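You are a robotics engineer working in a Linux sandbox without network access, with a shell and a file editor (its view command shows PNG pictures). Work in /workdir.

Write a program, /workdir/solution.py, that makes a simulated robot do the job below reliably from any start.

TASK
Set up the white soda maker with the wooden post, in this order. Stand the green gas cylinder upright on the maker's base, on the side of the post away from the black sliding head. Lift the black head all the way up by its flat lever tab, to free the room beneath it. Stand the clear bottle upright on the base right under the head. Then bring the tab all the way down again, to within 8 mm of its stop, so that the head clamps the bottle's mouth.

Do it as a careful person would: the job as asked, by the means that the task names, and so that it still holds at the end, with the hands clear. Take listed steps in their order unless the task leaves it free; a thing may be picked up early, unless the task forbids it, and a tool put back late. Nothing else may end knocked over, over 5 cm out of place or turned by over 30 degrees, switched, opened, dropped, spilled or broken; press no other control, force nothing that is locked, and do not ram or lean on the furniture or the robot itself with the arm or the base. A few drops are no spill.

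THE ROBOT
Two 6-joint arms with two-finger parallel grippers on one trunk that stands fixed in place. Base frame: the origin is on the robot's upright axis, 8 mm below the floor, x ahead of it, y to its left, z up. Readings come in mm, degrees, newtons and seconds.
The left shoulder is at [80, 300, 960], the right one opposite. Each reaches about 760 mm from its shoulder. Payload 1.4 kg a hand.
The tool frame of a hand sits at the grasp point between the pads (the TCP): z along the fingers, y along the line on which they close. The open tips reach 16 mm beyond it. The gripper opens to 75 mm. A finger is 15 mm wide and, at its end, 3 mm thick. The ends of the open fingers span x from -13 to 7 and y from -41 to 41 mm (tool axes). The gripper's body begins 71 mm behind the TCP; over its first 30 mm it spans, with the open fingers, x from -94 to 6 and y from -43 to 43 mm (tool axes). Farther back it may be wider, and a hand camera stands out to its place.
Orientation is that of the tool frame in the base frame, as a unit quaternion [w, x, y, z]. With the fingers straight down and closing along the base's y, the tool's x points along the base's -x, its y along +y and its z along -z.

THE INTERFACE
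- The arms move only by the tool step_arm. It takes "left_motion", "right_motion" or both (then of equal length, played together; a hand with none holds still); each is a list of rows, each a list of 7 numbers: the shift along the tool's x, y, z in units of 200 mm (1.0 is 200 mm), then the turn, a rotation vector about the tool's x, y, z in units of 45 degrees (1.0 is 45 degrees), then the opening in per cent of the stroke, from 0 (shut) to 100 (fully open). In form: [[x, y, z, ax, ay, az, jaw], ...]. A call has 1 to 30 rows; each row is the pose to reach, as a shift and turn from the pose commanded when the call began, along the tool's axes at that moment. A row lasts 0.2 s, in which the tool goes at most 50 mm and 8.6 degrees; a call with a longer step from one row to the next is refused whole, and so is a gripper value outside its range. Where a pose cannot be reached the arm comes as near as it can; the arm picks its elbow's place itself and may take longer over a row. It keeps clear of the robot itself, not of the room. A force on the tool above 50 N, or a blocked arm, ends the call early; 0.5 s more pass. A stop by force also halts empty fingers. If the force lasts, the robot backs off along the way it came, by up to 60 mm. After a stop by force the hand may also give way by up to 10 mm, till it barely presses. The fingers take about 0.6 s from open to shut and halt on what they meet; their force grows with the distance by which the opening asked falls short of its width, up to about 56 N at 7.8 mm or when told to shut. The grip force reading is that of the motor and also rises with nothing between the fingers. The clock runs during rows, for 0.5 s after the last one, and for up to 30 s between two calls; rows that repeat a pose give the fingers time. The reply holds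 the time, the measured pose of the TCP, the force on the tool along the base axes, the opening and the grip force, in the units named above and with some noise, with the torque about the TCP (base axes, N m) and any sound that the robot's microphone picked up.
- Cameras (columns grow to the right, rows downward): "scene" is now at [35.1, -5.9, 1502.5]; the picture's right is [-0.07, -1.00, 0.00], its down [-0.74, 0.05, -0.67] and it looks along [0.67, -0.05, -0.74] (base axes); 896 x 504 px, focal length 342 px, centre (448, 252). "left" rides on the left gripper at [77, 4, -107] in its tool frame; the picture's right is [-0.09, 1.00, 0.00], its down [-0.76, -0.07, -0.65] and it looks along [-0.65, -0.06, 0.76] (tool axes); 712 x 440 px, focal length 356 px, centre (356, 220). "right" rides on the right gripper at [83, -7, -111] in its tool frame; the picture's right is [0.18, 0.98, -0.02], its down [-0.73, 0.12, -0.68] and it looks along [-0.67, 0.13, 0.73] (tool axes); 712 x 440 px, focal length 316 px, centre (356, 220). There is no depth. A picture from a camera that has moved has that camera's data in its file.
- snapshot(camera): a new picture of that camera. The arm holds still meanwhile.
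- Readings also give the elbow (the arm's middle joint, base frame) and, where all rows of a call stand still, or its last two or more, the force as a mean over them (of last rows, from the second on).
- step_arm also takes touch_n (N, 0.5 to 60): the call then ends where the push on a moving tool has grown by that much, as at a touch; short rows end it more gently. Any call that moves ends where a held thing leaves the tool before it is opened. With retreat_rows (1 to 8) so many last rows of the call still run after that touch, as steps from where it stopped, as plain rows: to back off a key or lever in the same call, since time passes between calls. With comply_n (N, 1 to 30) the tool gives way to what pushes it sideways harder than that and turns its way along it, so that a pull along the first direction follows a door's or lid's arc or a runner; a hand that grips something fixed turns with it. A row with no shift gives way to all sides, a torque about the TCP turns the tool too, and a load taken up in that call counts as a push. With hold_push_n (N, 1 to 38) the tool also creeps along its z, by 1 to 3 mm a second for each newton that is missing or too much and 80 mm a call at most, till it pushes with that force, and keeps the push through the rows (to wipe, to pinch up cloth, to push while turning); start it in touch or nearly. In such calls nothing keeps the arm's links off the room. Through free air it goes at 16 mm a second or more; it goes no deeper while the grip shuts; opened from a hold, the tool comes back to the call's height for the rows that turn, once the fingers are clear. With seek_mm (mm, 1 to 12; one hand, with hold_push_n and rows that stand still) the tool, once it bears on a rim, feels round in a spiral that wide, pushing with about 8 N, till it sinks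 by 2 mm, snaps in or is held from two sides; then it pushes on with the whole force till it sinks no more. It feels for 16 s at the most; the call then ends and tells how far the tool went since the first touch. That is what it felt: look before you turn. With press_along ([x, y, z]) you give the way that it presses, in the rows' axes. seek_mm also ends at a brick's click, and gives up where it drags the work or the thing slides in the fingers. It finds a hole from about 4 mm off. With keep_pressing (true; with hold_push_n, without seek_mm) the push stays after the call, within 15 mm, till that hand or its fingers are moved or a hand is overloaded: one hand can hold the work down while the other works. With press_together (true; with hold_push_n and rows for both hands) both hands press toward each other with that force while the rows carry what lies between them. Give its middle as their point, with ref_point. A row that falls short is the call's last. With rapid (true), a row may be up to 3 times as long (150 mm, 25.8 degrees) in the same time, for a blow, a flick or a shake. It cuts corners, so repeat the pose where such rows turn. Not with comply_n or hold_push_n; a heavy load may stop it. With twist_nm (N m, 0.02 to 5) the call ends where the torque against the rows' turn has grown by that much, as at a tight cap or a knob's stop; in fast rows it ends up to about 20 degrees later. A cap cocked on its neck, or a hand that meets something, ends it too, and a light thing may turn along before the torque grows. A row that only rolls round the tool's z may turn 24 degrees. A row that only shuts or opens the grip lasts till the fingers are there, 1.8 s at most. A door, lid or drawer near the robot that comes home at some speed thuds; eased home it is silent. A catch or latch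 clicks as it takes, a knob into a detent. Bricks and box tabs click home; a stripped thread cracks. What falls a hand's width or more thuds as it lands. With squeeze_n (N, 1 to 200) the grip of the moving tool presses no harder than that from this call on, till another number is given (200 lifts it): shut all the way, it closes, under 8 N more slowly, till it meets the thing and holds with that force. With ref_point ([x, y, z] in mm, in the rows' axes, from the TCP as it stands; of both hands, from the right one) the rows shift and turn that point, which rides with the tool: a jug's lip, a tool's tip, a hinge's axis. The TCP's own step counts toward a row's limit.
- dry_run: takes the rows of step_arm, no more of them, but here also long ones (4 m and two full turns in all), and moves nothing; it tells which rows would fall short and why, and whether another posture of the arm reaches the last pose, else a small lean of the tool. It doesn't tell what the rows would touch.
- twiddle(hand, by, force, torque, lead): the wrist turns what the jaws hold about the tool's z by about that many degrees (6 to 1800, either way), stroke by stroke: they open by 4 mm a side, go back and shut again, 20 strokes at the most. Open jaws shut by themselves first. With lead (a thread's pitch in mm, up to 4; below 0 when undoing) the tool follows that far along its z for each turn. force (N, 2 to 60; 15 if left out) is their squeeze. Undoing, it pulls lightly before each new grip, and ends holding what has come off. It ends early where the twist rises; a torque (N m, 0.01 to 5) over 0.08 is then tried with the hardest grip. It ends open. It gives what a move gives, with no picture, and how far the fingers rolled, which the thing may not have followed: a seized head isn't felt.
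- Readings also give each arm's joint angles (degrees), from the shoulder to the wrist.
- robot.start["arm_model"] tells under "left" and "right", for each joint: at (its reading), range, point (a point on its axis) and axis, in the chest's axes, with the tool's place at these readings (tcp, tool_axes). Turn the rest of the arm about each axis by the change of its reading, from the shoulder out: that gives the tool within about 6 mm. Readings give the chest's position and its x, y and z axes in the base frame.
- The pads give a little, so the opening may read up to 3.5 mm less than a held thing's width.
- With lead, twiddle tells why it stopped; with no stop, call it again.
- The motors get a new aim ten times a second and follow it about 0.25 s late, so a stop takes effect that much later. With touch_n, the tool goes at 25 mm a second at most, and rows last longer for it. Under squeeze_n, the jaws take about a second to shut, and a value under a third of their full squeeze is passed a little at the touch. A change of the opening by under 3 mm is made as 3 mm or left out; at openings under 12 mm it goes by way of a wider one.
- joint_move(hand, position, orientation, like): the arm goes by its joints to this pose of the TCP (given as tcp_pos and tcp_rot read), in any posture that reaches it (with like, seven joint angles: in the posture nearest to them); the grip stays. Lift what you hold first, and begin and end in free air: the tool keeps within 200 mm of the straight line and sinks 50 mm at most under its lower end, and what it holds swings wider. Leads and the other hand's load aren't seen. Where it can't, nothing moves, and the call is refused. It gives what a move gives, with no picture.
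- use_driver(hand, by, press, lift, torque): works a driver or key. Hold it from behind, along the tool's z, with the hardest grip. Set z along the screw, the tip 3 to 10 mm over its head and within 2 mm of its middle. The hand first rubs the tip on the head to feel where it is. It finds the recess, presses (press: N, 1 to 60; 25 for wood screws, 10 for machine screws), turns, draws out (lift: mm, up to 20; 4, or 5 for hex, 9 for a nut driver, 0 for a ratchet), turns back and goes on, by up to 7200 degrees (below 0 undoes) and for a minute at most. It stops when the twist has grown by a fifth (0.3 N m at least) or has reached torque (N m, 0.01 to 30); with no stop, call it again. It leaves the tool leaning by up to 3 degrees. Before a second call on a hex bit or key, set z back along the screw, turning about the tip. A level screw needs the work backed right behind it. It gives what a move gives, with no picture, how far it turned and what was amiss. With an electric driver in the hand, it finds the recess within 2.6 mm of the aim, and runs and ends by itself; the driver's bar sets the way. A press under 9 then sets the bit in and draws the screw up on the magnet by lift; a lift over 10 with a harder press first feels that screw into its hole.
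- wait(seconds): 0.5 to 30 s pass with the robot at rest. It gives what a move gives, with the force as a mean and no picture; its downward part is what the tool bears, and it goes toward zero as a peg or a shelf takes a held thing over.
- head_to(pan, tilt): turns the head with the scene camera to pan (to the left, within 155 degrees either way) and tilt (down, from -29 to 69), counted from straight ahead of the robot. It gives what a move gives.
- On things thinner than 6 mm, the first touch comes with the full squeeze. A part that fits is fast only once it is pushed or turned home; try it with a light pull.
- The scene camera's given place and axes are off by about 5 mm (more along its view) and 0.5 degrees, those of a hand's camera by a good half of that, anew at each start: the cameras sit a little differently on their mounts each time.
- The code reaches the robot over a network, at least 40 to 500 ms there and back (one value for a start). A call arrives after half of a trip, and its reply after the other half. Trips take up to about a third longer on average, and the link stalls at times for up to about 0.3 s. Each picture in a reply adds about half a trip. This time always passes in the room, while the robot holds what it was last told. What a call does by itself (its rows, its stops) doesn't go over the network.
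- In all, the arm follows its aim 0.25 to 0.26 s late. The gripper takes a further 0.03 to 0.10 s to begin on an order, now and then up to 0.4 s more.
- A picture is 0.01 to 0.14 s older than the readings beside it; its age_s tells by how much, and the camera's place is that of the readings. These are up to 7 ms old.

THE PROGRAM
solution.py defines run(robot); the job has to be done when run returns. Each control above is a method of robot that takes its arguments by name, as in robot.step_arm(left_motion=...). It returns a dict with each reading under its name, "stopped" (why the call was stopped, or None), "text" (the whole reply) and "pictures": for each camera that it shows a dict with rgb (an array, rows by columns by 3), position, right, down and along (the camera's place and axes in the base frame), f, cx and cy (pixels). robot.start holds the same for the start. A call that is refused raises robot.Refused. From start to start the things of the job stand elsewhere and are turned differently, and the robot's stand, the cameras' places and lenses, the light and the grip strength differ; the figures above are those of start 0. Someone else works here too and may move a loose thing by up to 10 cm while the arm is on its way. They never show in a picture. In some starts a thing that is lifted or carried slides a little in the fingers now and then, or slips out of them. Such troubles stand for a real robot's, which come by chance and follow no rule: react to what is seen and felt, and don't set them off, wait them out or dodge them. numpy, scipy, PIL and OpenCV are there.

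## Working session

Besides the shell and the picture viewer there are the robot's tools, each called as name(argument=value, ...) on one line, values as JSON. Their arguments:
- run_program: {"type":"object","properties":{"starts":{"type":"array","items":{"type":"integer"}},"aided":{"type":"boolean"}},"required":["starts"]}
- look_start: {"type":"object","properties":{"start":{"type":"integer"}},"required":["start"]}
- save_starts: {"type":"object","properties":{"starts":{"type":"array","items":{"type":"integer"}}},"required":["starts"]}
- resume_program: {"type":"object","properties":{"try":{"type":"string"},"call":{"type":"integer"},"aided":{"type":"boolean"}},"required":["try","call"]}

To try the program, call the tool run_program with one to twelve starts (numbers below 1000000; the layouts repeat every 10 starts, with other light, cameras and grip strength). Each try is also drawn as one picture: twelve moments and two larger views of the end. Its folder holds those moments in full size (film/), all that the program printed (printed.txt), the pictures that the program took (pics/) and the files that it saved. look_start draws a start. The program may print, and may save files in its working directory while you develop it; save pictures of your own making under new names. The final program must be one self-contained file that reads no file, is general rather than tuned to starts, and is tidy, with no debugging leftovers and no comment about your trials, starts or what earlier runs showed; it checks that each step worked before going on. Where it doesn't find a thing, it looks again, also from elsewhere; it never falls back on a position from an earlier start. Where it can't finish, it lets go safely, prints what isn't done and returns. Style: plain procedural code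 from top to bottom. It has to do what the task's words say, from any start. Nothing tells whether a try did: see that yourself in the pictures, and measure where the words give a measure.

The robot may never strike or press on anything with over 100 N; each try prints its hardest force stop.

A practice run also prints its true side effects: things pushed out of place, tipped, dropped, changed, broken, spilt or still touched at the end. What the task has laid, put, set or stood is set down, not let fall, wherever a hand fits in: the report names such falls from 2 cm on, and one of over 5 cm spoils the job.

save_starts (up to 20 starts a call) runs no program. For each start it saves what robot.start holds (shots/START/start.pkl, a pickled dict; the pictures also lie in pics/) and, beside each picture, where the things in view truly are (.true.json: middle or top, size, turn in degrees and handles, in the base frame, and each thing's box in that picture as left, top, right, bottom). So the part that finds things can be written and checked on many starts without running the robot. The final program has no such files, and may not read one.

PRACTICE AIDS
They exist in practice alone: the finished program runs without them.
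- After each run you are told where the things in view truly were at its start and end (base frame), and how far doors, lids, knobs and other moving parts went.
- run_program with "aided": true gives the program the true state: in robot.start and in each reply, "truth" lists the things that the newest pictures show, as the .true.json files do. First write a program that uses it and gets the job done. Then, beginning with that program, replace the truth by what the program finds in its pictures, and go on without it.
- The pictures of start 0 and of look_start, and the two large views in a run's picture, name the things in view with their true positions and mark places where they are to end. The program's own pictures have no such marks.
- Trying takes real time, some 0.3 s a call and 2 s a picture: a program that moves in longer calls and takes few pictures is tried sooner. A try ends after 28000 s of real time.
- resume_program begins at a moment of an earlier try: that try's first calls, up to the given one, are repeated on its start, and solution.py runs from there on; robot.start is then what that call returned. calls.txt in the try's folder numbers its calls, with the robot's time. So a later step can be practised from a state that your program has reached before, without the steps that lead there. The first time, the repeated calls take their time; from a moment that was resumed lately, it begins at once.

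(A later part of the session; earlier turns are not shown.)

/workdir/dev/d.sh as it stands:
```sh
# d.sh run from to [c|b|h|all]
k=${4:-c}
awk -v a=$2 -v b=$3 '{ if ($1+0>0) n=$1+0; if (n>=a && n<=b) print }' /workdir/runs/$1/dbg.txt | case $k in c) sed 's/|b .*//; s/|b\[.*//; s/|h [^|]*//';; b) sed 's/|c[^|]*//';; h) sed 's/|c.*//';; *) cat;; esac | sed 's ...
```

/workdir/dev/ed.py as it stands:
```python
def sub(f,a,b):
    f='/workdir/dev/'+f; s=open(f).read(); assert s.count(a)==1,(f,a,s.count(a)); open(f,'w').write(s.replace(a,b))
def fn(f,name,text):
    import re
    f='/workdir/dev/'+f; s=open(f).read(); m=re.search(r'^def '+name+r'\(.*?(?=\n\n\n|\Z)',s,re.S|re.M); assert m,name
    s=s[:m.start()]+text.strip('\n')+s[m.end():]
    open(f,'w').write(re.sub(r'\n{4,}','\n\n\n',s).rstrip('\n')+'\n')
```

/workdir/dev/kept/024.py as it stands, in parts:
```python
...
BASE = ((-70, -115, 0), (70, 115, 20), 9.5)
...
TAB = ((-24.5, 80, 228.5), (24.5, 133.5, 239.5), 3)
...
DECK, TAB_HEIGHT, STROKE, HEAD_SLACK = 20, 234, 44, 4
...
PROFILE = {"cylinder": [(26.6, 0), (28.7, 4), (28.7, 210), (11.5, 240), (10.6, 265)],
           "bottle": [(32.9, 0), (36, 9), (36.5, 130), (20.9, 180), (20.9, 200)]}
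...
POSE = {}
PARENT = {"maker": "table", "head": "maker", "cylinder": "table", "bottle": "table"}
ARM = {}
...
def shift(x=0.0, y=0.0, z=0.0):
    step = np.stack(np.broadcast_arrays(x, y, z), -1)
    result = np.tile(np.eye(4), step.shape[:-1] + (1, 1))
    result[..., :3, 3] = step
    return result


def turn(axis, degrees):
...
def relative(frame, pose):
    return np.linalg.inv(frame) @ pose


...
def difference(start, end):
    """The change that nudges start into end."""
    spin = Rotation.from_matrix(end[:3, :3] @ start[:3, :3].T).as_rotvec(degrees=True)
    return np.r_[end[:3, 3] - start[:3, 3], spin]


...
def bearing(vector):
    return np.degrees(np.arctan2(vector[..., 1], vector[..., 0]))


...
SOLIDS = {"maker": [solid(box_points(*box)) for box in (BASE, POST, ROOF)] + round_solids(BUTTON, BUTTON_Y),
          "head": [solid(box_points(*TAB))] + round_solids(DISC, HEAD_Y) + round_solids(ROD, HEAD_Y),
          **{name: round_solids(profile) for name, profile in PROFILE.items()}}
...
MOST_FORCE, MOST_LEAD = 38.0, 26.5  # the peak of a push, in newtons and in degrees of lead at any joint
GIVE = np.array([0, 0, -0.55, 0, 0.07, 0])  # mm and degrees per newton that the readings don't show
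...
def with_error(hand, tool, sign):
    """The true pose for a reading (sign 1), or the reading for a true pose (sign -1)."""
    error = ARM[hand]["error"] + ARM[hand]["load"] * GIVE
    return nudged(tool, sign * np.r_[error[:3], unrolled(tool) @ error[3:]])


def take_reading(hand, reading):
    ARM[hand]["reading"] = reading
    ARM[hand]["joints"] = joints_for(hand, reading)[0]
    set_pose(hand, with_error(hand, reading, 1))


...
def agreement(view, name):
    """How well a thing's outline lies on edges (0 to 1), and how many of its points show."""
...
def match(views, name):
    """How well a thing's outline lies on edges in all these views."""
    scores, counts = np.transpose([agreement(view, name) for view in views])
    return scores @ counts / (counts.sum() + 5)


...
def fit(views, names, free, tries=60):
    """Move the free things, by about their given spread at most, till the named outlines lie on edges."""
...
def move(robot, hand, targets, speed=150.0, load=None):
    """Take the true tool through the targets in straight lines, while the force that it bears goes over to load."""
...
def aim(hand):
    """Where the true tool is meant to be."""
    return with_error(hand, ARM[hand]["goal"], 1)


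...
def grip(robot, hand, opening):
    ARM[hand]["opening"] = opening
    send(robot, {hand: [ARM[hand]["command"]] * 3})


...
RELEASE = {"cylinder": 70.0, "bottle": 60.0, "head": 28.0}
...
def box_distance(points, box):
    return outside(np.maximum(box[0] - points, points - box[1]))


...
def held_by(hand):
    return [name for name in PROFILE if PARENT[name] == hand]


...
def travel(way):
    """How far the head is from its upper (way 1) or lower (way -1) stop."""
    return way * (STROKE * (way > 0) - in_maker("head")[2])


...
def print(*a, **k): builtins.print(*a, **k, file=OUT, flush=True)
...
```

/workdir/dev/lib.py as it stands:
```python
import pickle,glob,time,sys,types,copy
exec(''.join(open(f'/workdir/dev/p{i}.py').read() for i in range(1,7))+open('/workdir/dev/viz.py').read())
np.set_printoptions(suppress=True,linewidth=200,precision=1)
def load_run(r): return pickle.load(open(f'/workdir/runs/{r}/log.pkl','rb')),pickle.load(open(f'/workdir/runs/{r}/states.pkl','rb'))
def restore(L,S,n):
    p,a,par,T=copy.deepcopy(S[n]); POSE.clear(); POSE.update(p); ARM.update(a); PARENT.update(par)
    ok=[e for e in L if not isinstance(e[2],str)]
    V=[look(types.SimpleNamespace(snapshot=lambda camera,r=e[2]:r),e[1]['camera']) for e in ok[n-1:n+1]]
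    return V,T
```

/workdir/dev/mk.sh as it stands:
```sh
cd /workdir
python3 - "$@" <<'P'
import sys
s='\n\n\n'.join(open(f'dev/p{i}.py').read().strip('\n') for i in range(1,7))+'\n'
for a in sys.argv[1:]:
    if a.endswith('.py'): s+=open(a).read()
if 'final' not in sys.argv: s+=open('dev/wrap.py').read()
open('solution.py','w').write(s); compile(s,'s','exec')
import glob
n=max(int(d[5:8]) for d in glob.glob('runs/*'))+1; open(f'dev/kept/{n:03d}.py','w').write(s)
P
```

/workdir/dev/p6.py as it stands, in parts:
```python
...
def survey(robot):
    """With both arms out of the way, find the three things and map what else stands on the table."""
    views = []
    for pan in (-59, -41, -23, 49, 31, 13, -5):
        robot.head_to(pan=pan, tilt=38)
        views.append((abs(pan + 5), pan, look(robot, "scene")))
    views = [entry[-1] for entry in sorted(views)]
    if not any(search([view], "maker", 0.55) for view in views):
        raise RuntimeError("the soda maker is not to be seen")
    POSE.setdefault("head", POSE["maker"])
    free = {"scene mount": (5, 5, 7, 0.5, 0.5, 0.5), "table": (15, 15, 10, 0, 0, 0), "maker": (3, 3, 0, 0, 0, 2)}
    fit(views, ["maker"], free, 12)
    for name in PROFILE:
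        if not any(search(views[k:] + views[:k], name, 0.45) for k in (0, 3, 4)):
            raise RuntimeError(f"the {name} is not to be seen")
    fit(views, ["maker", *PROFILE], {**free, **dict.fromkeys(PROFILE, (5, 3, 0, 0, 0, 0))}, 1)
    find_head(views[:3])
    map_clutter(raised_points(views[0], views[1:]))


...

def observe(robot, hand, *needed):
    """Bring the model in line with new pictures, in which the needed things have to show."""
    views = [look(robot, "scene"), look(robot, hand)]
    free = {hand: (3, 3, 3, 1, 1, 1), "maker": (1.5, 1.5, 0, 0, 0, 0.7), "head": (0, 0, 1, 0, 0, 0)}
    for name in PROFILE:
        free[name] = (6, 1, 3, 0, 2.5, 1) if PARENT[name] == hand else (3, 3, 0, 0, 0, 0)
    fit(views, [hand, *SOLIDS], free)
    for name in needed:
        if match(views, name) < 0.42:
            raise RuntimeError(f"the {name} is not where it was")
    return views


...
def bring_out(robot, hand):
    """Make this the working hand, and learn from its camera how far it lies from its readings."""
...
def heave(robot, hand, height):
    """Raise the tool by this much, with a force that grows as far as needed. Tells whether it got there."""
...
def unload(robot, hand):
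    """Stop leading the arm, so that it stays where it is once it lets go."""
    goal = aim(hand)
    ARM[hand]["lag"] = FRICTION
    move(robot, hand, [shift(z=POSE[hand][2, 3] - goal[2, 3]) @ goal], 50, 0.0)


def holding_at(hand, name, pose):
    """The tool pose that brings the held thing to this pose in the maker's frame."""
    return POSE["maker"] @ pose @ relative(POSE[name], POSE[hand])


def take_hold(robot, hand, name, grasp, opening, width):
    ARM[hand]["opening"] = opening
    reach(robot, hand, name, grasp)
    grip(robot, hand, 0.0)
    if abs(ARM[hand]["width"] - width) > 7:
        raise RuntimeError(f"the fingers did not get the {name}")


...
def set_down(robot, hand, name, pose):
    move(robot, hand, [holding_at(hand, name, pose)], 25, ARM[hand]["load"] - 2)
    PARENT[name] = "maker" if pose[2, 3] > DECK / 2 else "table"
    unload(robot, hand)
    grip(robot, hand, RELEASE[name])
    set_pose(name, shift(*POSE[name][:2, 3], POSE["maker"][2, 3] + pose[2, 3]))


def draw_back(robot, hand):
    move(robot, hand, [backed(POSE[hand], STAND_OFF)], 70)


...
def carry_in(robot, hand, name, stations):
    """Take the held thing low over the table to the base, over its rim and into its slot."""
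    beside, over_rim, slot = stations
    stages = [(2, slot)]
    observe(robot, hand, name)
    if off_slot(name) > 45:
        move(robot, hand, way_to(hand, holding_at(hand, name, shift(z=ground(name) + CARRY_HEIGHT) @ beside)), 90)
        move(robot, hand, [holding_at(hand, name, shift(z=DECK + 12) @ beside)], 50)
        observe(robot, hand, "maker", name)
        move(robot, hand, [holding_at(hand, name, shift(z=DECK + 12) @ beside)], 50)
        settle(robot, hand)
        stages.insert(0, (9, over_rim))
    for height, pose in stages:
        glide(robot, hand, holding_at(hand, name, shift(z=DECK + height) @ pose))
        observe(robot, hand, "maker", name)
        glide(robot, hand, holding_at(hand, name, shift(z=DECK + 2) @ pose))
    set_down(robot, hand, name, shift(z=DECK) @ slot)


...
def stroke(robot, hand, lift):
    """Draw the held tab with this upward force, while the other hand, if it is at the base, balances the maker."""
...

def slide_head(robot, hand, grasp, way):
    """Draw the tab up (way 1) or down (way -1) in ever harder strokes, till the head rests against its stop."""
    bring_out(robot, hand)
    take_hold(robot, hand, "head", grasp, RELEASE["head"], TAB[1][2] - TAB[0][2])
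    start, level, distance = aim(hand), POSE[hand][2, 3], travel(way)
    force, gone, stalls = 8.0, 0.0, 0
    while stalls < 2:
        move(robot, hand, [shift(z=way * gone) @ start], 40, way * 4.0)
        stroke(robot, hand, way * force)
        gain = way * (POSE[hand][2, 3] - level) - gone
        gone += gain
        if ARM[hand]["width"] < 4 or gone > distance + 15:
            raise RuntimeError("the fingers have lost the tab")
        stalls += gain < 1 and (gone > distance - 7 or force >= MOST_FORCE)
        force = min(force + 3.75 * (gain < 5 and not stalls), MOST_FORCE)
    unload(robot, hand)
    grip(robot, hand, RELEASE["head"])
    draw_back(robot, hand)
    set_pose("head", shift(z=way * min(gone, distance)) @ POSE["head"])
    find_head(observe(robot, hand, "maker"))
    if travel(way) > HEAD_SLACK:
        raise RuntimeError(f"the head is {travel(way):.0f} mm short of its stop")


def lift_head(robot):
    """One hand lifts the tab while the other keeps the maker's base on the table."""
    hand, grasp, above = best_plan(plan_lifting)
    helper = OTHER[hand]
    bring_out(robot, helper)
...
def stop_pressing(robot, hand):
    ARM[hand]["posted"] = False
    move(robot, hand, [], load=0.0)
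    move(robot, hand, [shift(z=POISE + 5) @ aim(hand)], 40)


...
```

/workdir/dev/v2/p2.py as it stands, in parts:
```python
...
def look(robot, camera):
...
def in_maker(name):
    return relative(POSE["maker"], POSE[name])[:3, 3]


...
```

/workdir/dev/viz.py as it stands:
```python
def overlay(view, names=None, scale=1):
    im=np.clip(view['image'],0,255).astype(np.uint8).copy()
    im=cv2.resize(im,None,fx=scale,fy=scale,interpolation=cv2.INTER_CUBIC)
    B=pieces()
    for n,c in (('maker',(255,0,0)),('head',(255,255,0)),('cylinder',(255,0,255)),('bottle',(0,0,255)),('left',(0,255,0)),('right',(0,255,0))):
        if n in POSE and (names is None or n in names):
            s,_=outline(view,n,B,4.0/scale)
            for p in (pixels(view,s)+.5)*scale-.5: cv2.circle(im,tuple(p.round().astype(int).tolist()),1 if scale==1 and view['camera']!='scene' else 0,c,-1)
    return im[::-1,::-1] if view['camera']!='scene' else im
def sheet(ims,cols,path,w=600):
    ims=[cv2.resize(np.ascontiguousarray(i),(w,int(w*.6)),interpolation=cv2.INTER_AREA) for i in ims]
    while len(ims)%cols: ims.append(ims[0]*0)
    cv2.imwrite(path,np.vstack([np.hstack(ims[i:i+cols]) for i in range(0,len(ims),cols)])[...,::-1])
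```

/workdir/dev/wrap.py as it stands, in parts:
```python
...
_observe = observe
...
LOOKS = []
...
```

View /tmp/r.png

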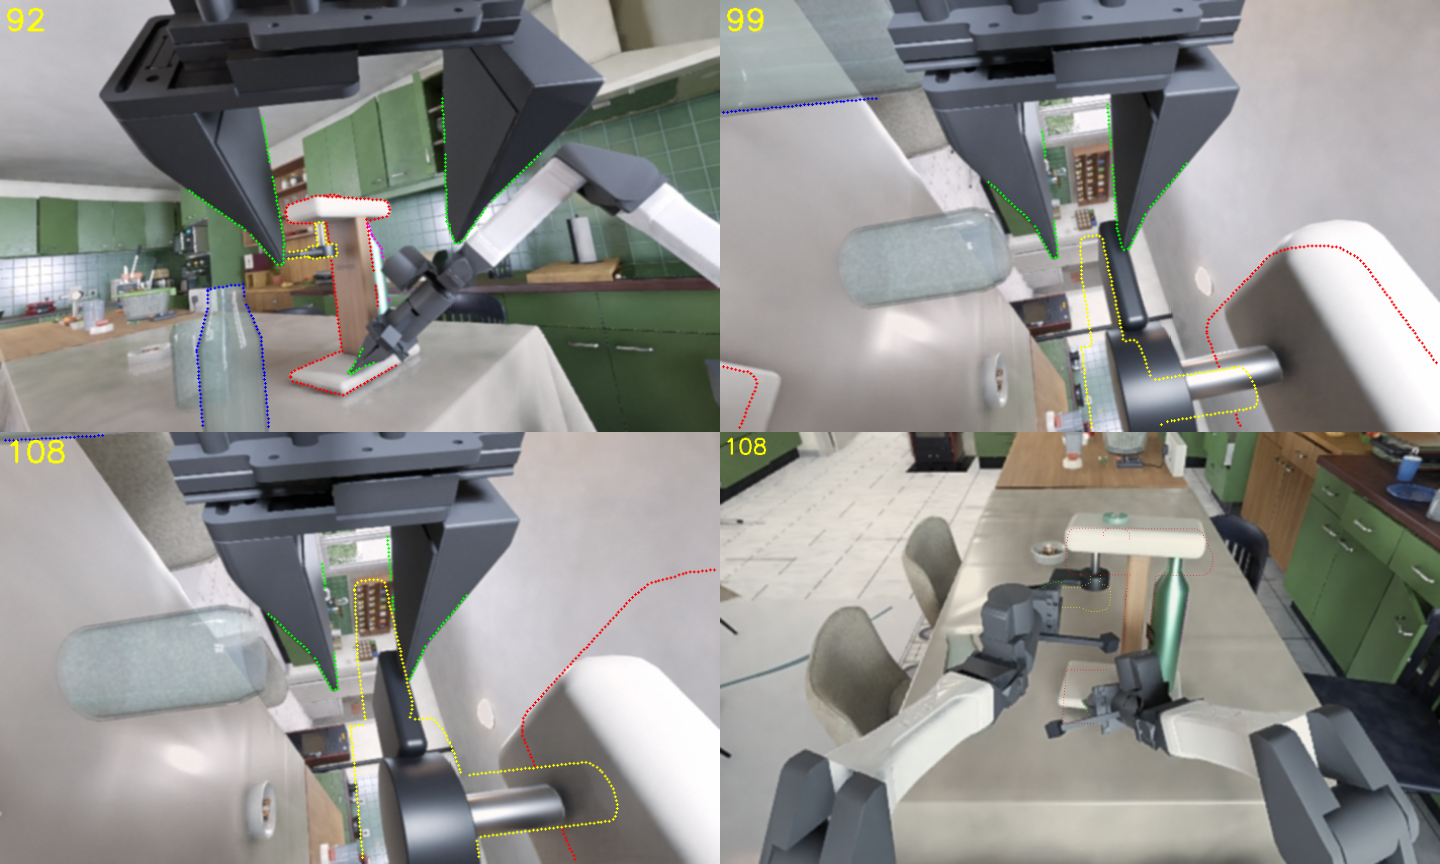

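```bash
cd /workdir; export OMP_NUM_THREADS=1 OPENBLAS_NUM_THREADS=1; cat > /tmp/a.py <<'P'
exec(open('/workdir/dev/lib.py').read())
L,S=load_run('024_start5')
for n in (92,95,99):
  for sp,tr in (((6,6,6,2,2,2),100),((8,8,8,3,3,3),300),((12,12,12,3,3,3),300)):
    V,T=restore(L,S,n); h=V[1]['camera']; t=time.time()
    fit(V,[h,*SOLIDS],{h:sp},tr)
    print(n,sp,ARM[h]['error'],[(round(agreement(V[1],k)[0],2),agreement(V[1],k)[1]) for k in SOLIDS], np.round(agreement(V[0],h),2),np.round(agreement(V[1],h),2), '%.1fs'%(time.time()-t))
P
python3 /tmp/a.py; bash dev/d.sh 024_start5 109 330 h | grep -v way_to | cut -c1-130
```

```text
92 (6, 6, 6, 2, 2, 2) [ 0.2  0.2 -2.8  1.4  0.5  1.4] [(np.float64(0.77), 192), (np.float64(0.67), 55), (np.float64(0.33), 16), (np.float64(0.79), 109)] [ 0.6 58. ] [  0.8 174. ] 0.2s
92 (8, 8, 8, 3, 3, 3) [ 0.2  0.2 -2.8  1.4  0.5  1.4] [(np.float64(0.77), 192), (np.float64(0.67), 55), (np.float64(0.33), 16), (np.float64(0.79), 109)] [ 0.6 58. ] [  0.8 174. ] 0.3s
92 (12, 12, 12, 3, 3, 3) [ 0.2  0.2 -2.8  1.4  0.5  1.4] [(np.float64(0.77), 192), (np.float64(0.67), 55), (np.float64(0.33), 16), (np.float64(0.79), 109)] [ 0.6 58. ] [  0.8 174. ] 0.3s
95 (6, 6, 6, 2, 2, 2) [  4.8  -4.5 -14.    0.9   2.4   5.1] [(np.float64(0.9), 164), (np.float64(0.9), 164), (0.0, 0), (np.float64(0.79), 124)] [ 0.7 16. ] [  0.8 140. ] 0.2s
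95 (8, 8, 8, 3, 3, 3) [  4.8  -4.5 -14.    0.9   2.4   5.1] [(np.float64(0.91), 165), (np.float64(0.9), 164), (0.0, 0), (np.float64(0.79), 124)] [ 0.7 16. ] [  0.8 140. ] 0.3s
95 (12, 12, 12, 3, 3, 3) [  4.8  -4.5 -14.    0.9   2.4   5.1] [(np.float64(0.91), 164), (np.float64(0.9), 164), (0.0, 0), (np.float64(0.79), 124)] [ 0.7 16. ] [  0.8 140. ] 0.3s
99 (6, 6, 6, 2, 2, 2) [  3.7  -7.2 -15.9   1.4   2.1   5. ] [(np.float64(0.84), 162), (np.float64(0.93), 200), (0.0, 0), (np.float64(0.94), 51)] [ 0.6 16. ] [  0.8 140. ] 0.2s
99 (8, 8, 8, 3, 3, 3) [  2.9  -7.9 -16.    0.5   2.1   4.9] [(np.float64(0.9), 160), (np.float64(0.92), 199), (0.0, 0), (np.float64(0.95), 51)] [ 0.5 16. ] [  0.8 140. ] 0.3s
99 (12, 12, 12, 3, 3, 3) [  3.7  -7.2 -15.9   1.4   2.1   5. ] [(np.float64(0.85), 161), (np.float64(0.93), 200), (0.0, 0), (np.float64(0.94), 51)] [ 0.6 16. ] [  0.8 140. ] 0.3s
132 survey |m[-2 -1 3 0] |h 0.1 T0.0 
 plan_lifting 2.68 [122.8 -2.1 0.9 -0.7 -51.6 94.2 25.6 22.7 -92 ]
 plan_lifting 13.41 [119.8 -4.7 -5.9 0.7 -28.9 95 17.7 -3.6 -77 ]
136 obs r e[-9.3 -3 7 1.9 -0.1 0.5] miss[1 -1 -3] L0.0 w0 |m 85/91[-2 -2 3 -1] |h 94/61 -0.0 T0.0 
139 obs r e[-8.7 -2.4 9.8 1.2 -1.2 1.9] miss[0 1 -1] L0.0 w0 |m 88/91[-1 -1 3 -1] |h 94/0 -0.2 T0.0 
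143 obs r e[-8.6 -1.5 9.3 1.4 -1.3 2 ] miss[1 0 0] L0.0 w0 |m 88/92[-1 -1 3 -1] |h 94/0 -0.2 T0.0 
146 obs r e[-9.4 0.2 9.3 1.2 -1.1 1.8] miss[0 1 1] L0.0 w0 |m 87/97[-2 -1 3 -1] |h 94/0 -0.1 T0.0 
== poise ('left', 'up') 227.5
156 obs l e[1 2 -4.3 1.5 0.4 1.3] miss[2 2 -4] L0.0 w28 |m 83/76[-1 -1 3 -1] |h 94/60 -0.4 T0.0 
159 obs l e[-2.1 4.1 -7 2.3 -0.5 2.2] miss[0 0 -1] L0.0 w28 |m 86/13[-2 -1 3 -1] |h 92/50 0.4 T0.0 
162 obs l e[-1.2 3.9 -6 2.2 0.5 1.6] miss[-1 -1 1] L0.0 w28 |m 82/28[-2 -1 3 -1] |h 93/36 -0.4 T0.0 
171 obs l e[-3.6 2.7 -6.6 2.6 -0.1 2.8] miss[0 1 3] L0.0 w29 |m 86/18[-2 -1 3 -1] |h 86/40 -0.1 T0.0 
175 thrust l 8 H0 a0 [ 0 122 243] r -10 H-0 a16 [-51 94 23]
177 thrust l 12 H0 a0 [ 1 123 243] r -14 H-0 a16 [-51 94 23]
179 thrust l 16 H0 a0 [ 1 123 244] r -19 H-0 a16 [-51 94 23]
181 thrust l 19 H0 a-8 [ 1 123 244] r -23 H-0 a16 [-51 94 23]
183 thrust l 23 H0 a-48 [ 1 122 244] r -23 H-0 a16 [-51 94 24]
185 thrust l 27 H0 a-75 [ 1 123 245] r -23 H-0 a16 [-51 94 23]
187 thrust l 30 H3 a-98 [ 0 123 250] r -21 H-4 a16 [-51 94 23]
189 thrust l 30 H3 a-98 [ 0 123 259] r -21 H-4 a16 [-51 94 24]
191 thrust l 30 H3 a-98 [ -3 121 278] r -21 H-4 a16 [-51 94 24]
193 thrust l 30 H3 a-98 [ -1 123 289] r -21 H-4 a16 [-51 94 24]
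195 thrust l 24 H3 a-140 [ 1 124 293] r -21 H-4 a16 [-51 94 24]
197 thrust l 25 H5 a-140 [ -2 124 294] r -20 H-8 a16 [-52 95 24]
199 thrust l 24 H4 a-140 [ -1 126 295] r -19 H-8 a16 [-53 95 24]
201 STOPPED stopped in row 14 (left hand): the force on the tool passed its limit at 50 N (the readings are from after the stop); 
Broke off: stopped in row 14 (left hand): the force on the tool passed its limit at 50 N (the readings are from after the stop); t
228 survey |m[-1 -1 2 0] |h 44.1 T43.6 
 plan_stand 0.24 [191 -18.2 -0.2 -18.3 6.1]
 plan_stand 0.12 [191 -8.6 36.2 -8.1 7.5]
232 obs r e[-8.6 -3.2 6.4 1.8 -0.2 0.4] miss[1 -1 -3] L0.0 w0 |m 83/87[-1 -2 2 0] |h 88/39 43.9 T43.6 
235 obs r e[-8 -2 8.7 1 -1.3 1.4] miss[0 0 -1] L0.0 w75 |m 86/97[-1 -1 2 0] |h 88/93 43.6 T43.6 
239 obs r e[-7 -1.8 9 1 -1.4 1.6] miss[0 1 1] L0.0 w75 |m 86/96[-1 -1 2 0] |h 88/92 43.4 T43.6 
242 obs r e[-9 1.4 8.7 0.7 -1.9 1.7] miss[0 0 1] L0.0 w75 |m 79/95[-1 -2 2 0] |h 84/87 43.3 T43.6 
249 heave [8] True L1.6 z209 F [-5.4, -5.3, -3.8]
251 obs r e[-9.2 1.6 8.7 0.6 -1.7 1.8] miss[0 -1 9] L1.6 w40 |m 82/93[-1 -2 2 0] |h 85/87 43.3 T43.6 
255 obs r e[-10.3 0.9 7.9 1.2 -0.8 2.7] miss[-1 -2 8] L1.6 w40 |m 82/93[-1 -2 2 0] |h 88/83 43.6 T43.6 
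268 obs r e[-10.6 1.4 8.8 1.4 -0.7 2.7] miss[-1 1 0] L1.6 w40 |m 86/88[-1 -1 2 -1] |h 88/89 43.3 T43.6 
277 obs r e[-10.6 1.9 8.6 1.6 -0.7 2.6] miss[0 -1 0] L1.6 w40 |m 87/93[-1 -1 2 -1] |h 85/97 43.5 T43.6 
284 obs r e[-9.2 0.3 7.9 1.7 -0.3 2.8] miss[1 0 -5] L0.0 w60 |m 83/94[-1 -2 2 -1] |h 89/93 43.5 T43.6 
 plan_lowering 1.75 [123 -2.6 4.4 -0.6]
 plan_lowering 10.88 [115 -8.2 -4.2 0.2]
== poise ('left', 'down') 444.5
290 obs l e[0.6 1 -3.5 1.5 0.5 1 ] miss[1 2 -4] L0.0 w30 |m 82/81[-1 -2 2 0] |h 83/48 43.1 T43.6 
293 obs l e[-4.4 -0.1 -4.9 1.5 2.8 2.5] miss[-1 0 0] L0.0 w27 |m 80/29[-1 -2 2 -1] |h 82/47 42.9 T43.6 
296 obs l e[-5.8 -5.3 -9.4 1.8 4.2 2.6] miss[0 0 1] L0.0 w27 |m 82/11[-1 -2 2 -1] |h 75/35 42.3 T43.6 
Broke off: the head is not where it was.
314 survey |m[-1 -1 2 0] |h 44.1 T43.6 
 plan_lowering 1.68 [123 -2.5 4.8 -0.7]
 plan_lowering 10.66 [123 17.5 -4.8 -0.3]
== poise ('left', 'down') 483.9
318 obs l e[-2.9 2.5 -0.8 1.3 0.7 1.1] miss[2 2 -3] L0.0 w27 |m 84/81[-1 -1 2 0] |h 86/47 43.8 T43.6 
321 obs l e[-3.2 2.7 -3.8 2.2 0.4 2.2] miss[-2 0 0] L0.0 w27 |m 83/18[-1 -2 2 0] |h 90/32 44.2 T43.6 
Broke off: the head is not where it was.
```

```bash
cd /workdir; export OMP_NUM_THREADS=1 OPENBLAS_NUM_THREADS=1; cat > dev/t7.py <<'P'
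# convergence of observe from perturbed hand errors
exec(open('/workdir/dev/lib.py').read())
def whole(v):
    s,c=np.transpose([agreement(v,k) for k in SOLIDS]); return s@c/(c.sum()+5)
def frees(h):
    free = {h: (3, 3, 3, 1, 1, 1), "maker": (1.5, 1.5, 0, 0, 0, 0.7), "head": (0, 0, 1, 0, 0, 0)}
    for name in PROFILE: free[name] = (6, 1, 3, 0, 2.5, 1) if PARENT[name] == h else (3, 3, 0, 0, 0, 0)
    return free
def A(V,h): fit(V,[h,*SOLIDS],frees(h))
def B(V,h): fit(V,[h,*SOLIDS],{h:(7,7,7,2.5,2.5,2.5)},150); A(V,h)
def C(V,h): fit(V,[h,*SOLIDS],{**frees(h),h:(7,7,7,2.5,2.5,2.5)},200)
def D(V,h):
    for k in range(3):
        C(V,h)
        if whole(V[1])>0.65: break
rng=np.random.default_rng(0); res={k:[] for k in 'ABCD'}; good=[]
for r in sys.argv[1:]:
    L,S=load_run(r)
    for n in list(S)[::2]:
        V,T=restore(L,S,n); h=V[1]['camera']; w0=whole(V[1]); good.append(w0)
        if w0<0.55: continue
        ref=POSE[h].copy(); d=rng.normal(size=6)*(6,6,6,2,2,2)
        for k,f in zip('ABCD',(A,B,C,D)):
            V,T=restore(L,S,n); ARM[h]['error']=ARM[h]['error']+d; take_reading(h,ARM[h]['reading'])
            t=time.time(); f(V,h); res[k].append((np.linalg.norm(difference(ref,POSE[h])[:3]),whole(V[1]),w0,time.time()-t))
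print(np.sort(np.round(good,2)*100)[:25])
for k,v in res.items():
    v=np.array(v); bad=v[:,1]<v[:,2]-0.12
    print(k,len(v),'bad',bad.sum(),'their match',np.sort(v[bad,1]*100)[-6:],'err pct',np.percentile(v[~bad,0],(50,90,100)),'t %.2f'%v[:,3].mean())
P
(python3 dev/t7.py 024_start1 024_start2 024_start3 024_start8 > /tmp/o1 &  python3 dev/t7.py 024_start106 024_start119 024_start5 022_start9 > /tmp/o2; wait); cat /tmp/o1 /tmp/o2
```

```text
[42. 63. 70. 70. 71. 73. 74. 74. 74. 76. 77. 77. 78. 79. 79. 80. 80. 81. 81. 81. 83. 83. 83. 84. 84.]
A 55 bad 12 their match [47.9 52.3 52.7 55.2 60.9 71.1] err pct [1.  4.1 8.3] t 0.24
B 55 bad 0 their match [] err pct [0.3 1.5 7.4] t 0.42
C 55 bad 1 their match [68.8] err pct [0.4 1.4 7.4] t 0.45
D 55 bad 0 their match [] err pct [0.4 1.6 7.4] t 0.48
[33. 34. 37. 37. 40. 41. 42. 44. 63. 68. 72. 75. 76. 78. 78. 80. 80. 81. 82. 83. 84. 84. 85. 85. 85.]
A 62 bad 15 their match [59.8 63.4 65.2 66.9 69.3 72.2] err pct [1.3 2.4 7. ] t 0.24
B 62 bad 0 their match [] err pct [0.2 1.6 7.1] t 0.41
C 62 bad 0 their match [] err pct [0.4 2.3 7. ] t 0.43
D 62 bad 0 their match [] err pct [0.4 2.3 6.3] t 0.44
```

```bash
cd /workdir; export OMP_NUM_THREADS=1 OPENBLAS_NUM_THREADS=1; cat > dev/t8.py <<'P'
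exec(open('/workdir/dev/lib.py').read())
def whole(v):
    s,c=np.transpose([agreement(v,k) for k in SOLIDS]); return s@c/(c.sum()+5),c.sum()
low={k:[] for k in SOLIDS}; W=[]
for r in sys.argv[1:]:
    L,S=load_run(r)
    for n in S:
        V,T=restore(L,S,n); h=V[1]['camera']; w=whole(V[1])
        if w[0]<0.6:
            fit(V,[h,*SOLIDS],{h:(7,7,7,2.5,2.5,2.5)},150); w2=whole(V[1])
            if r!='024_start5': print(r,n,np.round(w,2).tolist(),'->%.2f'%w2[0])
            w=w2
        W.append((round(w[0],2),int(w[1]),r[4:],n))
        for k in SOLIDS:
            c=sum(agreement(v,k)[1] for v in V)
            if c>30: low[k].append((round(float(match(V,k)),2),c,r[9:],n))
print([(float(a),*b) for a,*b in sorted(W)[:5]])
for k in low: print(k,sorted(low[k])[:7])
P
(python3 dev/t8.py 024_start1 024_start2 024_start3 024_start8 021_start4 > /tmp/o1 &  python3 dev/t8.py 024_start106 024_start119 024_start5 022_start9 > /tmp/o2; wait); cat /tmp/o1 /tmp/o2
```

```text
024_start1 25 [0.39, 420.0] ->0.73
024_start1 28 [0.42, 434.0] ->0.75
024_start3 268 [0.57, 323.0] ->0.80
[(0.62, 380, 'start1', 106), (0.63, 380, 'start3', 104), (0.66, 372, 'start1', 31), (0.66, 382, 'start4', 153), (0.67, 353, 'start4', 94)]
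maker [(0.74, 298, '3', 104), (0.77, 340, '1', 106), (0.77, 508, '8', 73), (0.78, 509, '8', 22), (0.79, 332, '4', 94), (0.8, 401, '1', 160), (0.81, 232, '1', 31)]
head [(0.53, 103, '1', 31), (0.56, 164, '3', 104), (0.63, 54, '1', 160), (0.65, 66, '3', 218), (0.65, 96, '4', 94), (0.65, 105, '1', 22), (0.65, 111, '3', 234)]
cylinder [(0.42, 90, '1', 149), (0.56, 35, '4', 94), (0.61, 78, '4', 153), (0.62, 31, '4', 80), (0.62, 42, '1', 106), (0.62, 73, '1', 163), (0.63, 71, '1', 178)]
bottle [(0.63, 168, '1', 25), (0.64, 175, '1', 163), (0.65, 165, '2', 136), (0.66, 174, '2', 22), (0.67, 153, '1', 28), (0.67, 195, '1', 106), (0.7, 178, '8', 73)]
[(0.46, 465, 'start5', 108), (0.61, 373, 'start5', 171), (0.63, 620, 'start106', 100), (0.64, 472, 'start5', 358), (0.68, 453, 'start119', 151)]
maker [(0.29, 262, '5', 108), (0.48, 380, '5', 358), (0.65, 301, '5', 171), (0.73, 386, '106', 100), (0.77, 435, '119', 103), (0.78, 466, '119', 151), (0.79, 297, '119', 140)]
head [(0.45, 349, '5', 108), (0.5, 191, '106', 100), (0.51, 151, '5', 358), (0.57, 44, '5', 232), (0.59, 47, '5', 290), (0.59, 49, '5', 318), (0.6, 49, '5', 343)]
cylinder [(0.36, 59, '5', 358), (0.65, 50, '5', 92), (0.7, 102, '5', 343), (0.7, 103, '5', 290), (0.71, 76, '5', 156), (0.71, 102, '5', 318), (0.74, 74, '106', 154)]
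bottle [(0.55, 201, '5', 358), (0.64, 128, '5', 318), (0.64, 129, '5', 343), (0.64, 167, '5', 346), (0.67, 127, '5', 290), (0.67, 180, '119', 140), (0.69, 211, '119', 151)]
```

```bash
cd /workdir/dev; cat ed.py; python3 - <<'P'
from ed import *
fn('p2.py','match','''def match(views, *names, trust=0):
    """How well the things' outlines lie on edges in all these views, with trust more points counted as hits."""
    scores, counts = np.transpose([agreement(view, name) for view in views for name in names])
    return (scores @ counts + trust) / (counts.sum() + trust + 5)
''')
fn('p6.py','find_head','''def find_height(views, name, pose, lifts):
    """Lift a thing from this pose by the amount that suits the pictures best."""
    scores = {}
    for lift in lifts:
        POSE[name] = pose @ shift(z=lift)
        scores[lift] = match(views, name)
    POSE[name] = pose @ shift(z=max(scores, key=scores.get))


def find_head(views):
    """Measure how far the head is lifted."""
    find_height(views, "head", POSE["maker"], range(0, STROKE + 1, 2))
    fit(views, ["head"], {"head": (0, 0, 2, 0, 0, 0)}, 0)
''')
fn('p6.py','observe','''def observe(robot, hand, head_doubt=1):
    """Bring the model in line with new pictures, and break off where that can't be done."""
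    views = [look(robot, "scene"), look(robot, hand)]
    free = {hand: (7, 7, 7, 2.5, 2.5, 2.5), "maker": (1.5, 1.5, 0, 0, 0, 0.7), "head": (0, 0, head_doubt, 0, 0, 0)}
    for name in PROFILE:
        free[name] = (6, 1, 3, 0, 2.5, 1) if PARENT[name] == hand else (3, 3, 0, 0, 0, 0)
    for _ in range(3):
        fit(views, [hand, *SOLIDS], free, 200)
        scores = {name: match(views, name, trust=25) for name in SOLIDS}
        scores[hand + " hand"] = match(views[1:], *SOLIDS, trust=25) - 0.08
        worst = min(scores, key=scores.get)
        if scores[worst] > 0.66:
            break
    if scores[worst] < 0.42:
        raise RuntimeError(f"the {worst} is not where it was thought to be")
    return views
''')
s=open('p6.py').read()
import re
s=re.sub(r'observe\(robot, hand, (?!head_doubt)[^)]*\)','observe(robot, hand)',s)
open('p6.py','w').write(s)
sub('p6.py','@ beside)), 90)','@ beside)), 55)')
fn('p6.py','slide_head','''def slide_head(robot, hand, grasp, way):
    """Draw the tab up (way 1) or down (way -1) in ever harder strokes, till the head rests against its stop."""
    bring_out(robot, hand)
    take_hold(robot, hand, "head", grasp, RELEASE["head"], TAB[1][2] - TAB[0][2])
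    start, level, lift, distance = aim(hand), ARM[hand]["reading"][2, 3], in_maker("head")[2], travel(way)
    force, gone, stalls, checks = 8.0, 0.0, 0, 0
    while stalls < 2:
        move(robot, hand, [shift(z=way * gone) @ start], 40, way * 4.0)
        stroke(robot, hand, way * force)
        gain = way * (ARM[hand]["reading"][2, 3] - level) + 4.0 * GIVE[2] - gone
        gone += gain
        if ARM[hand]["width"] < 4 or gone > distance + 15:
            raise RuntimeError("the fingers have lost the tab")
        POSE["head"] = POSE["maker"] @ shift(z=lift + way * min(gone, distance))
        if gain < 5 and gone > distance - 10:
            find_head(observe(robot, hand, 4))
            checks += gain < 1.5
            if checks and travel(way) < min(1 + checks, HEAD_SLACK):
                break
        stalls += gain < 1 and force >= MOST_FORCE
        force = min(force + 3.75 * (gain < 5 and travel(way) > 2), MOST_FORCE)
    unload(robot, hand)
    grip(robot, hand, RELEASE["head"])
    draw_back(robot, hand)
    find_head(observe(robot, hand, 4))
    if travel(way) > HEAD_SLACK:
        raise RuntimeError(f"the head is {travel(way):.0f} mm short of its stop")
''')
fn('p6.py','let_go','''def put_down(robot, hand, name):
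    """See how far the held thing has slid in the fingers, and set it on the nearest firm place."""
    views = [look(robot, "scene"), look(robot, hand)]
    find_height(views, name, POSE[name], np.arange(4, -max(in_maker(name)[2], 0) - 4, -2))
    x, y, z = in_maker(name)
    on_base = box_distance(np.array([x, y, DECK / 2]), BASE) < -9
    while not on_base and box_distance(np.array([x, y, 0]), BASE) < PROFILE[name][1][0] + 8:
        x -= 5
    place = shift(x, y, DECK * on_base) @ turn("z", bearing(relative(POSE["maker"], POSE[name])[:3, 0]))
    if z > DECK / 2 and x < in_maker(name)[0]:
        heave(robot, hand, 2)
        move(robot, hand, [holding_at(hand, name, shift(z=z) @ place)], 50)
    set_down(robot, hand, name, place)


def let_go(robot, hand):
    """Put down what the hand holds, and draw it back."""
    arm = ARM[hand]
    for name in held_by(hand):
        try:
            if arm["width"] > 15:
                put_down(robot, hand, name)
        finally:
            PARENT[name] = "table"
    if arm["posted"]:
        stop_pressing(robot, hand)
    unload(robot, hand)
    if arm["width"] > arm["opening"] + 4:
        grip(robot, hand, min(arm["width"] + 18, 75.0))
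    if POSE[hand][0, 3] > 450:
        draw_back(robot, hand)
''')
sub('wrap.py','''def observe(robot, hand, *needed):
    LOOKS.clear()
    try: return _observe(robot, hand, *needed)''','''def observe(robot, hand, *a):
    LOOKS.clear()
    try: return _observe(robot, hand, *a)''')
P
grep -n "observe(" p6.py
```

```text
def sub(f,a,b):
    f='/workdir/dev/'+f; s=open(f).read(); assert s.count(a)==1,(f,a,s.count(a)); open(f,'w').write(s.replace(a,b))
def fn(f,name,text):
    import re
    f='/workdir/dev/'+f; s=open(f).read(); m=re.search(r'^def '+name+r'\(.*?(?=\n\n\n|\Z)',s,re.S|re.M); assert m,name
    s=s[:m.start()]+text.strip('\n')+s[m.end():]
    open(f,'w').write(re.sub(r'\n{4,}','\n\n\n',s).rstrip('\n')+'\n')
44:def observe(robot, hand, head_doubt=1):
83:    observe(robot, hand)
101:        observe(robot, hand)
167:    observe(robot, hand)
171:        observe(robot, hand)
177:        observe(robot, hand)
190:        observe(robot, hand)
226:            find_head(observe(robot, hand, 4))
235:    find_head(observe(robot, hand, 4))
```

```bash
cd /workdir/dev; python3 - <<'P'
from ed import *
fn('p6.py','find_height','')
fn('p6.py','find_head','''def find_head(views):
    """Measure how far the head is lifted."""
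    scores = {}
    for lift in range(0, STROKE + 1, 2):
        POSE["head"] = POSE["maker"] @ shift(z=lift)
        scores[lift] = match(views, "head")
    POSE["head"] = POSE["maker"] @ shift(z=max(scores, key=scores.get))
    fit(views, ["head"], {"head": (0, 0, 2, 0, 0, 0)}, 0)
''')
fn('p6.py','put_down','''def put_down(robot, hand, name):
    """Lower the held thing straight down; if it hangs over the base's rim, beside the base."""
    spot, back = in_maker(hand) * (1, 1, 0) + (0, 0, DECK / 2), 0
    on_base = box_distance(spot, BASE) < -9
    while not on_base and box_distance(spot - (back, 0, 0), BASE) < PROFILE[name][1][0] + 4:
        back += 10
    if back and in_maker(name)[2] > DECK / 2:
        heave(robot, hand, 2)
        move(robot, hand, [shift(*-back * POSE["maker"][:3, 0]) @ aim(hand)], 50)
    pose = relative(POSE["maker"], POSE[name])
    set_down(robot, hand, name, shift(z=DECK * on_base - pose[2, 3]) @ pose)
''')
sub('p6.py','''    start, level, lift, distance = aim(hand), ARM[hand]["reading"][2, 3], in_maker("head")[2], travel(way)
''','''    arm = ARM[hand]
    start, level, lift, distance = arm["goal"], arm["reading"][2, 3], in_maker("head")[2], travel(way)
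''')
sub('p6.py','[shift(z=way * gone) @ start], 40, way * 4.0)','[with_error(hand, shift(z=way * gone) @ start, 1)], 40, way * 4.0)')
sub('p6.py','way * (ARM[hand]["reading"][2, 3] - level) + 4.0 * GIVE[2] - gone','way * (arm["reading"][2, 3] - level) - gone')
sub('p6.py','if ARM[hand]["width"] < 4 or gone > distance + 15','if arm["width"] < 4 or gone > distance + 18')
P
cd ..; bash dev/mk.sh; cat dev/sum.py
```

```text
import pickle,glob,sys,re,numpy as np
for d in sorted(glob.glob(f'/workdir/runs/{sys.argv[1]}_*'),key=lambda d:int(d.split('start')[-1])):
    t=open(d+'/dbg.txt').read(); L=t.split('\n')
    F=[int(m.group(1)) for l in L for m in [re.match(r'\d+ thrust \w (-?\d+)',l)] if m]
    obs=[l for l in L if ' obs ' in l or 'survey' in l]
    print(d.split('start')[-1],'F up %d down %d'%(max(F+[0]),min(F+[0])),re.sub(r' \d+/\d+','',obs[-1][obs[-1].index('|h'):]) if obs else '',' '.join(''.join(x[0] for x in m) for m in re.findall(r"poise \('(\w+)', '(\w+)'",t)))
    n=0
    for l in L:
        if re.match(r'\d+ ',l): n=l.split()[0]
        if re.search('Broke|REFUSED|Error|SOUND|Not done',l): print('   ',n,l[:150])
    for blk in t.split('== poise')[1:]:
        S=re.findall(r'thrust \w (-?\d+) H-?\d+ a(-?\d+) \[\s*-?\d+\s+\d+\s+(\d+)',blk)
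        if S: print('     ',blk[3],'a'+S[-1][1],' '.join('%s:%d'%(b[0],abs(int(b[2])-int(a[2]))) for a,b in zip(S,S[1:]) if abs(int(b[2])-int(S[0][2]))>1))
```

run_program(starts=[5,8], aided=true)

```text
start 5: the program ran to its end; ended at 428 s after 260 calls; force stops 0; side effects: none; picture: runs/025_start5/film.png
truly, at the start (base frame, mm): gas cylinder middle [680.0, -354.0, 1020.0], turned -15.0 degrees; soda maker gas cylinder bay top [674.0, -222.0, 908.0], turned 175.0 degrees; soda maker sealing head middle [688.0, -74.0, 1122.0], slid to 44.0 (shut 0.0, open 44.0); soda bottle middle [647.0, 132.0, 988.0], turned 92.0 degrees; soda maker bottle stand top [686.0, -93.0, 908.0], turned 175.0 degrees; soda maker middle [681.0, -152.0, 1055.0], turned 175.0 degrees
truly, at the end (base frame, mm): gas cylinder middle [674.0, -223.0, 1040.0], turned 14.0 degrees; soda maker gas cylinder bay top [674.0, -222.0, 908.0], turned 175.0 degrees; soda maker sealing head middle [688.0, -73.0, 1122.0], slid to 44.0 (shut 0.0, open 44.0); soda bottle middle [689.0, -95.0, 1008.0], turned 53.0 degrees; soda maker bottle stand top [686.0, -92.0, 908.0], turned 175.0 degrees
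truly, parts that move: soda maker sealing head slides from 0 (shut) to 44 (open) mm: 44 at the start, -0 to 44 on the way, 44 at the end; soda maker gas button slides from 0 (shut) to 6 (open) mm: -0 at the start, -0 to -0 on the way, -0 at the end

start 8: the program ran to its end; ended at 436 s after 284 calls; force stops 0; side effects: none; picture: runs/025_start8/film.png
truly, at the start (base frame, mm): gas cylinder middle [613.0, -166.0, 1018.0], turned -65.0 degrees; soda maker gas cylinder bay top [674.0, 24.0, 906.0], turned -174.0 degrees; soda maker sealing head middle [660.0, 172.0, 1120.0], slid to 44.0 (shut 0.0, open 44.0); soda bottle middle [500.0, 212.0, 986.0], turned 176.0 degrees; soda maker bottle stand top [662.0, 153.0, 906.0], turned -174.0 degrees; tin of beetroot middle [770.0, -254.0, 941.0], turned 155.0 degrees; muscade spice jar middle [719.0, 323.0, 932.0], turned -137.0 degrees
truly, at the end (base frame, mm): gas cylinder middle [675.0, 23.0, 1038.0], turned -47.0 degrees; soda maker gas cylinder bay top [675.0, 24.0, 906.0], turned -175.0 degrees; soda maker sealing head middle [662.0, 173.0, 1120.0], slid to 44.0 (shut 0.0, open 44.0); soda bottle middle [665.0, 151.0, 1006.0], turned -168.0 degrees; soda maker bottle stand top [664.0, 154.0, 906.0], turned -175.0 degrees
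truly, parts that move: soda maker sealing head slides from 0 (shut) to 44 (open) mm: 44 at the start, -0 to 44 on the way, 44 at the end; soda maker gas button slides from 0 (shut) to 6 (open) mm: -0 at the start, -0 to -0 on the way, -0 at the end
```

```bash
cd /workdir; python3 dev/sum.py 025 | cut -c1-220
```

```text
5 F up 30 down -23 |h -0.1 T0.0 |c[0 -71 20]0 d[1 0 0]0 |b[4 57 20]0 d[1 0 0]0 lu ld
      l a-102 30:7 30:7 30:5 30:11 30:9 30:2 30:1
      l a-48 -19:5 -23:7 -23:7 -23:9 -23:8 -23:7 -23:0
8 F up 27 down -23 |h 0.2 T0.0 |c[0 -71 20]0 d[1 0 0]0 |b[1 57 20]0 d[0 0 0]0 lu ld
      l a0 23:5 27:13 27:16 27:10 27:0
      l a0 -19:3 -23:21 -23:20 -23:0
```

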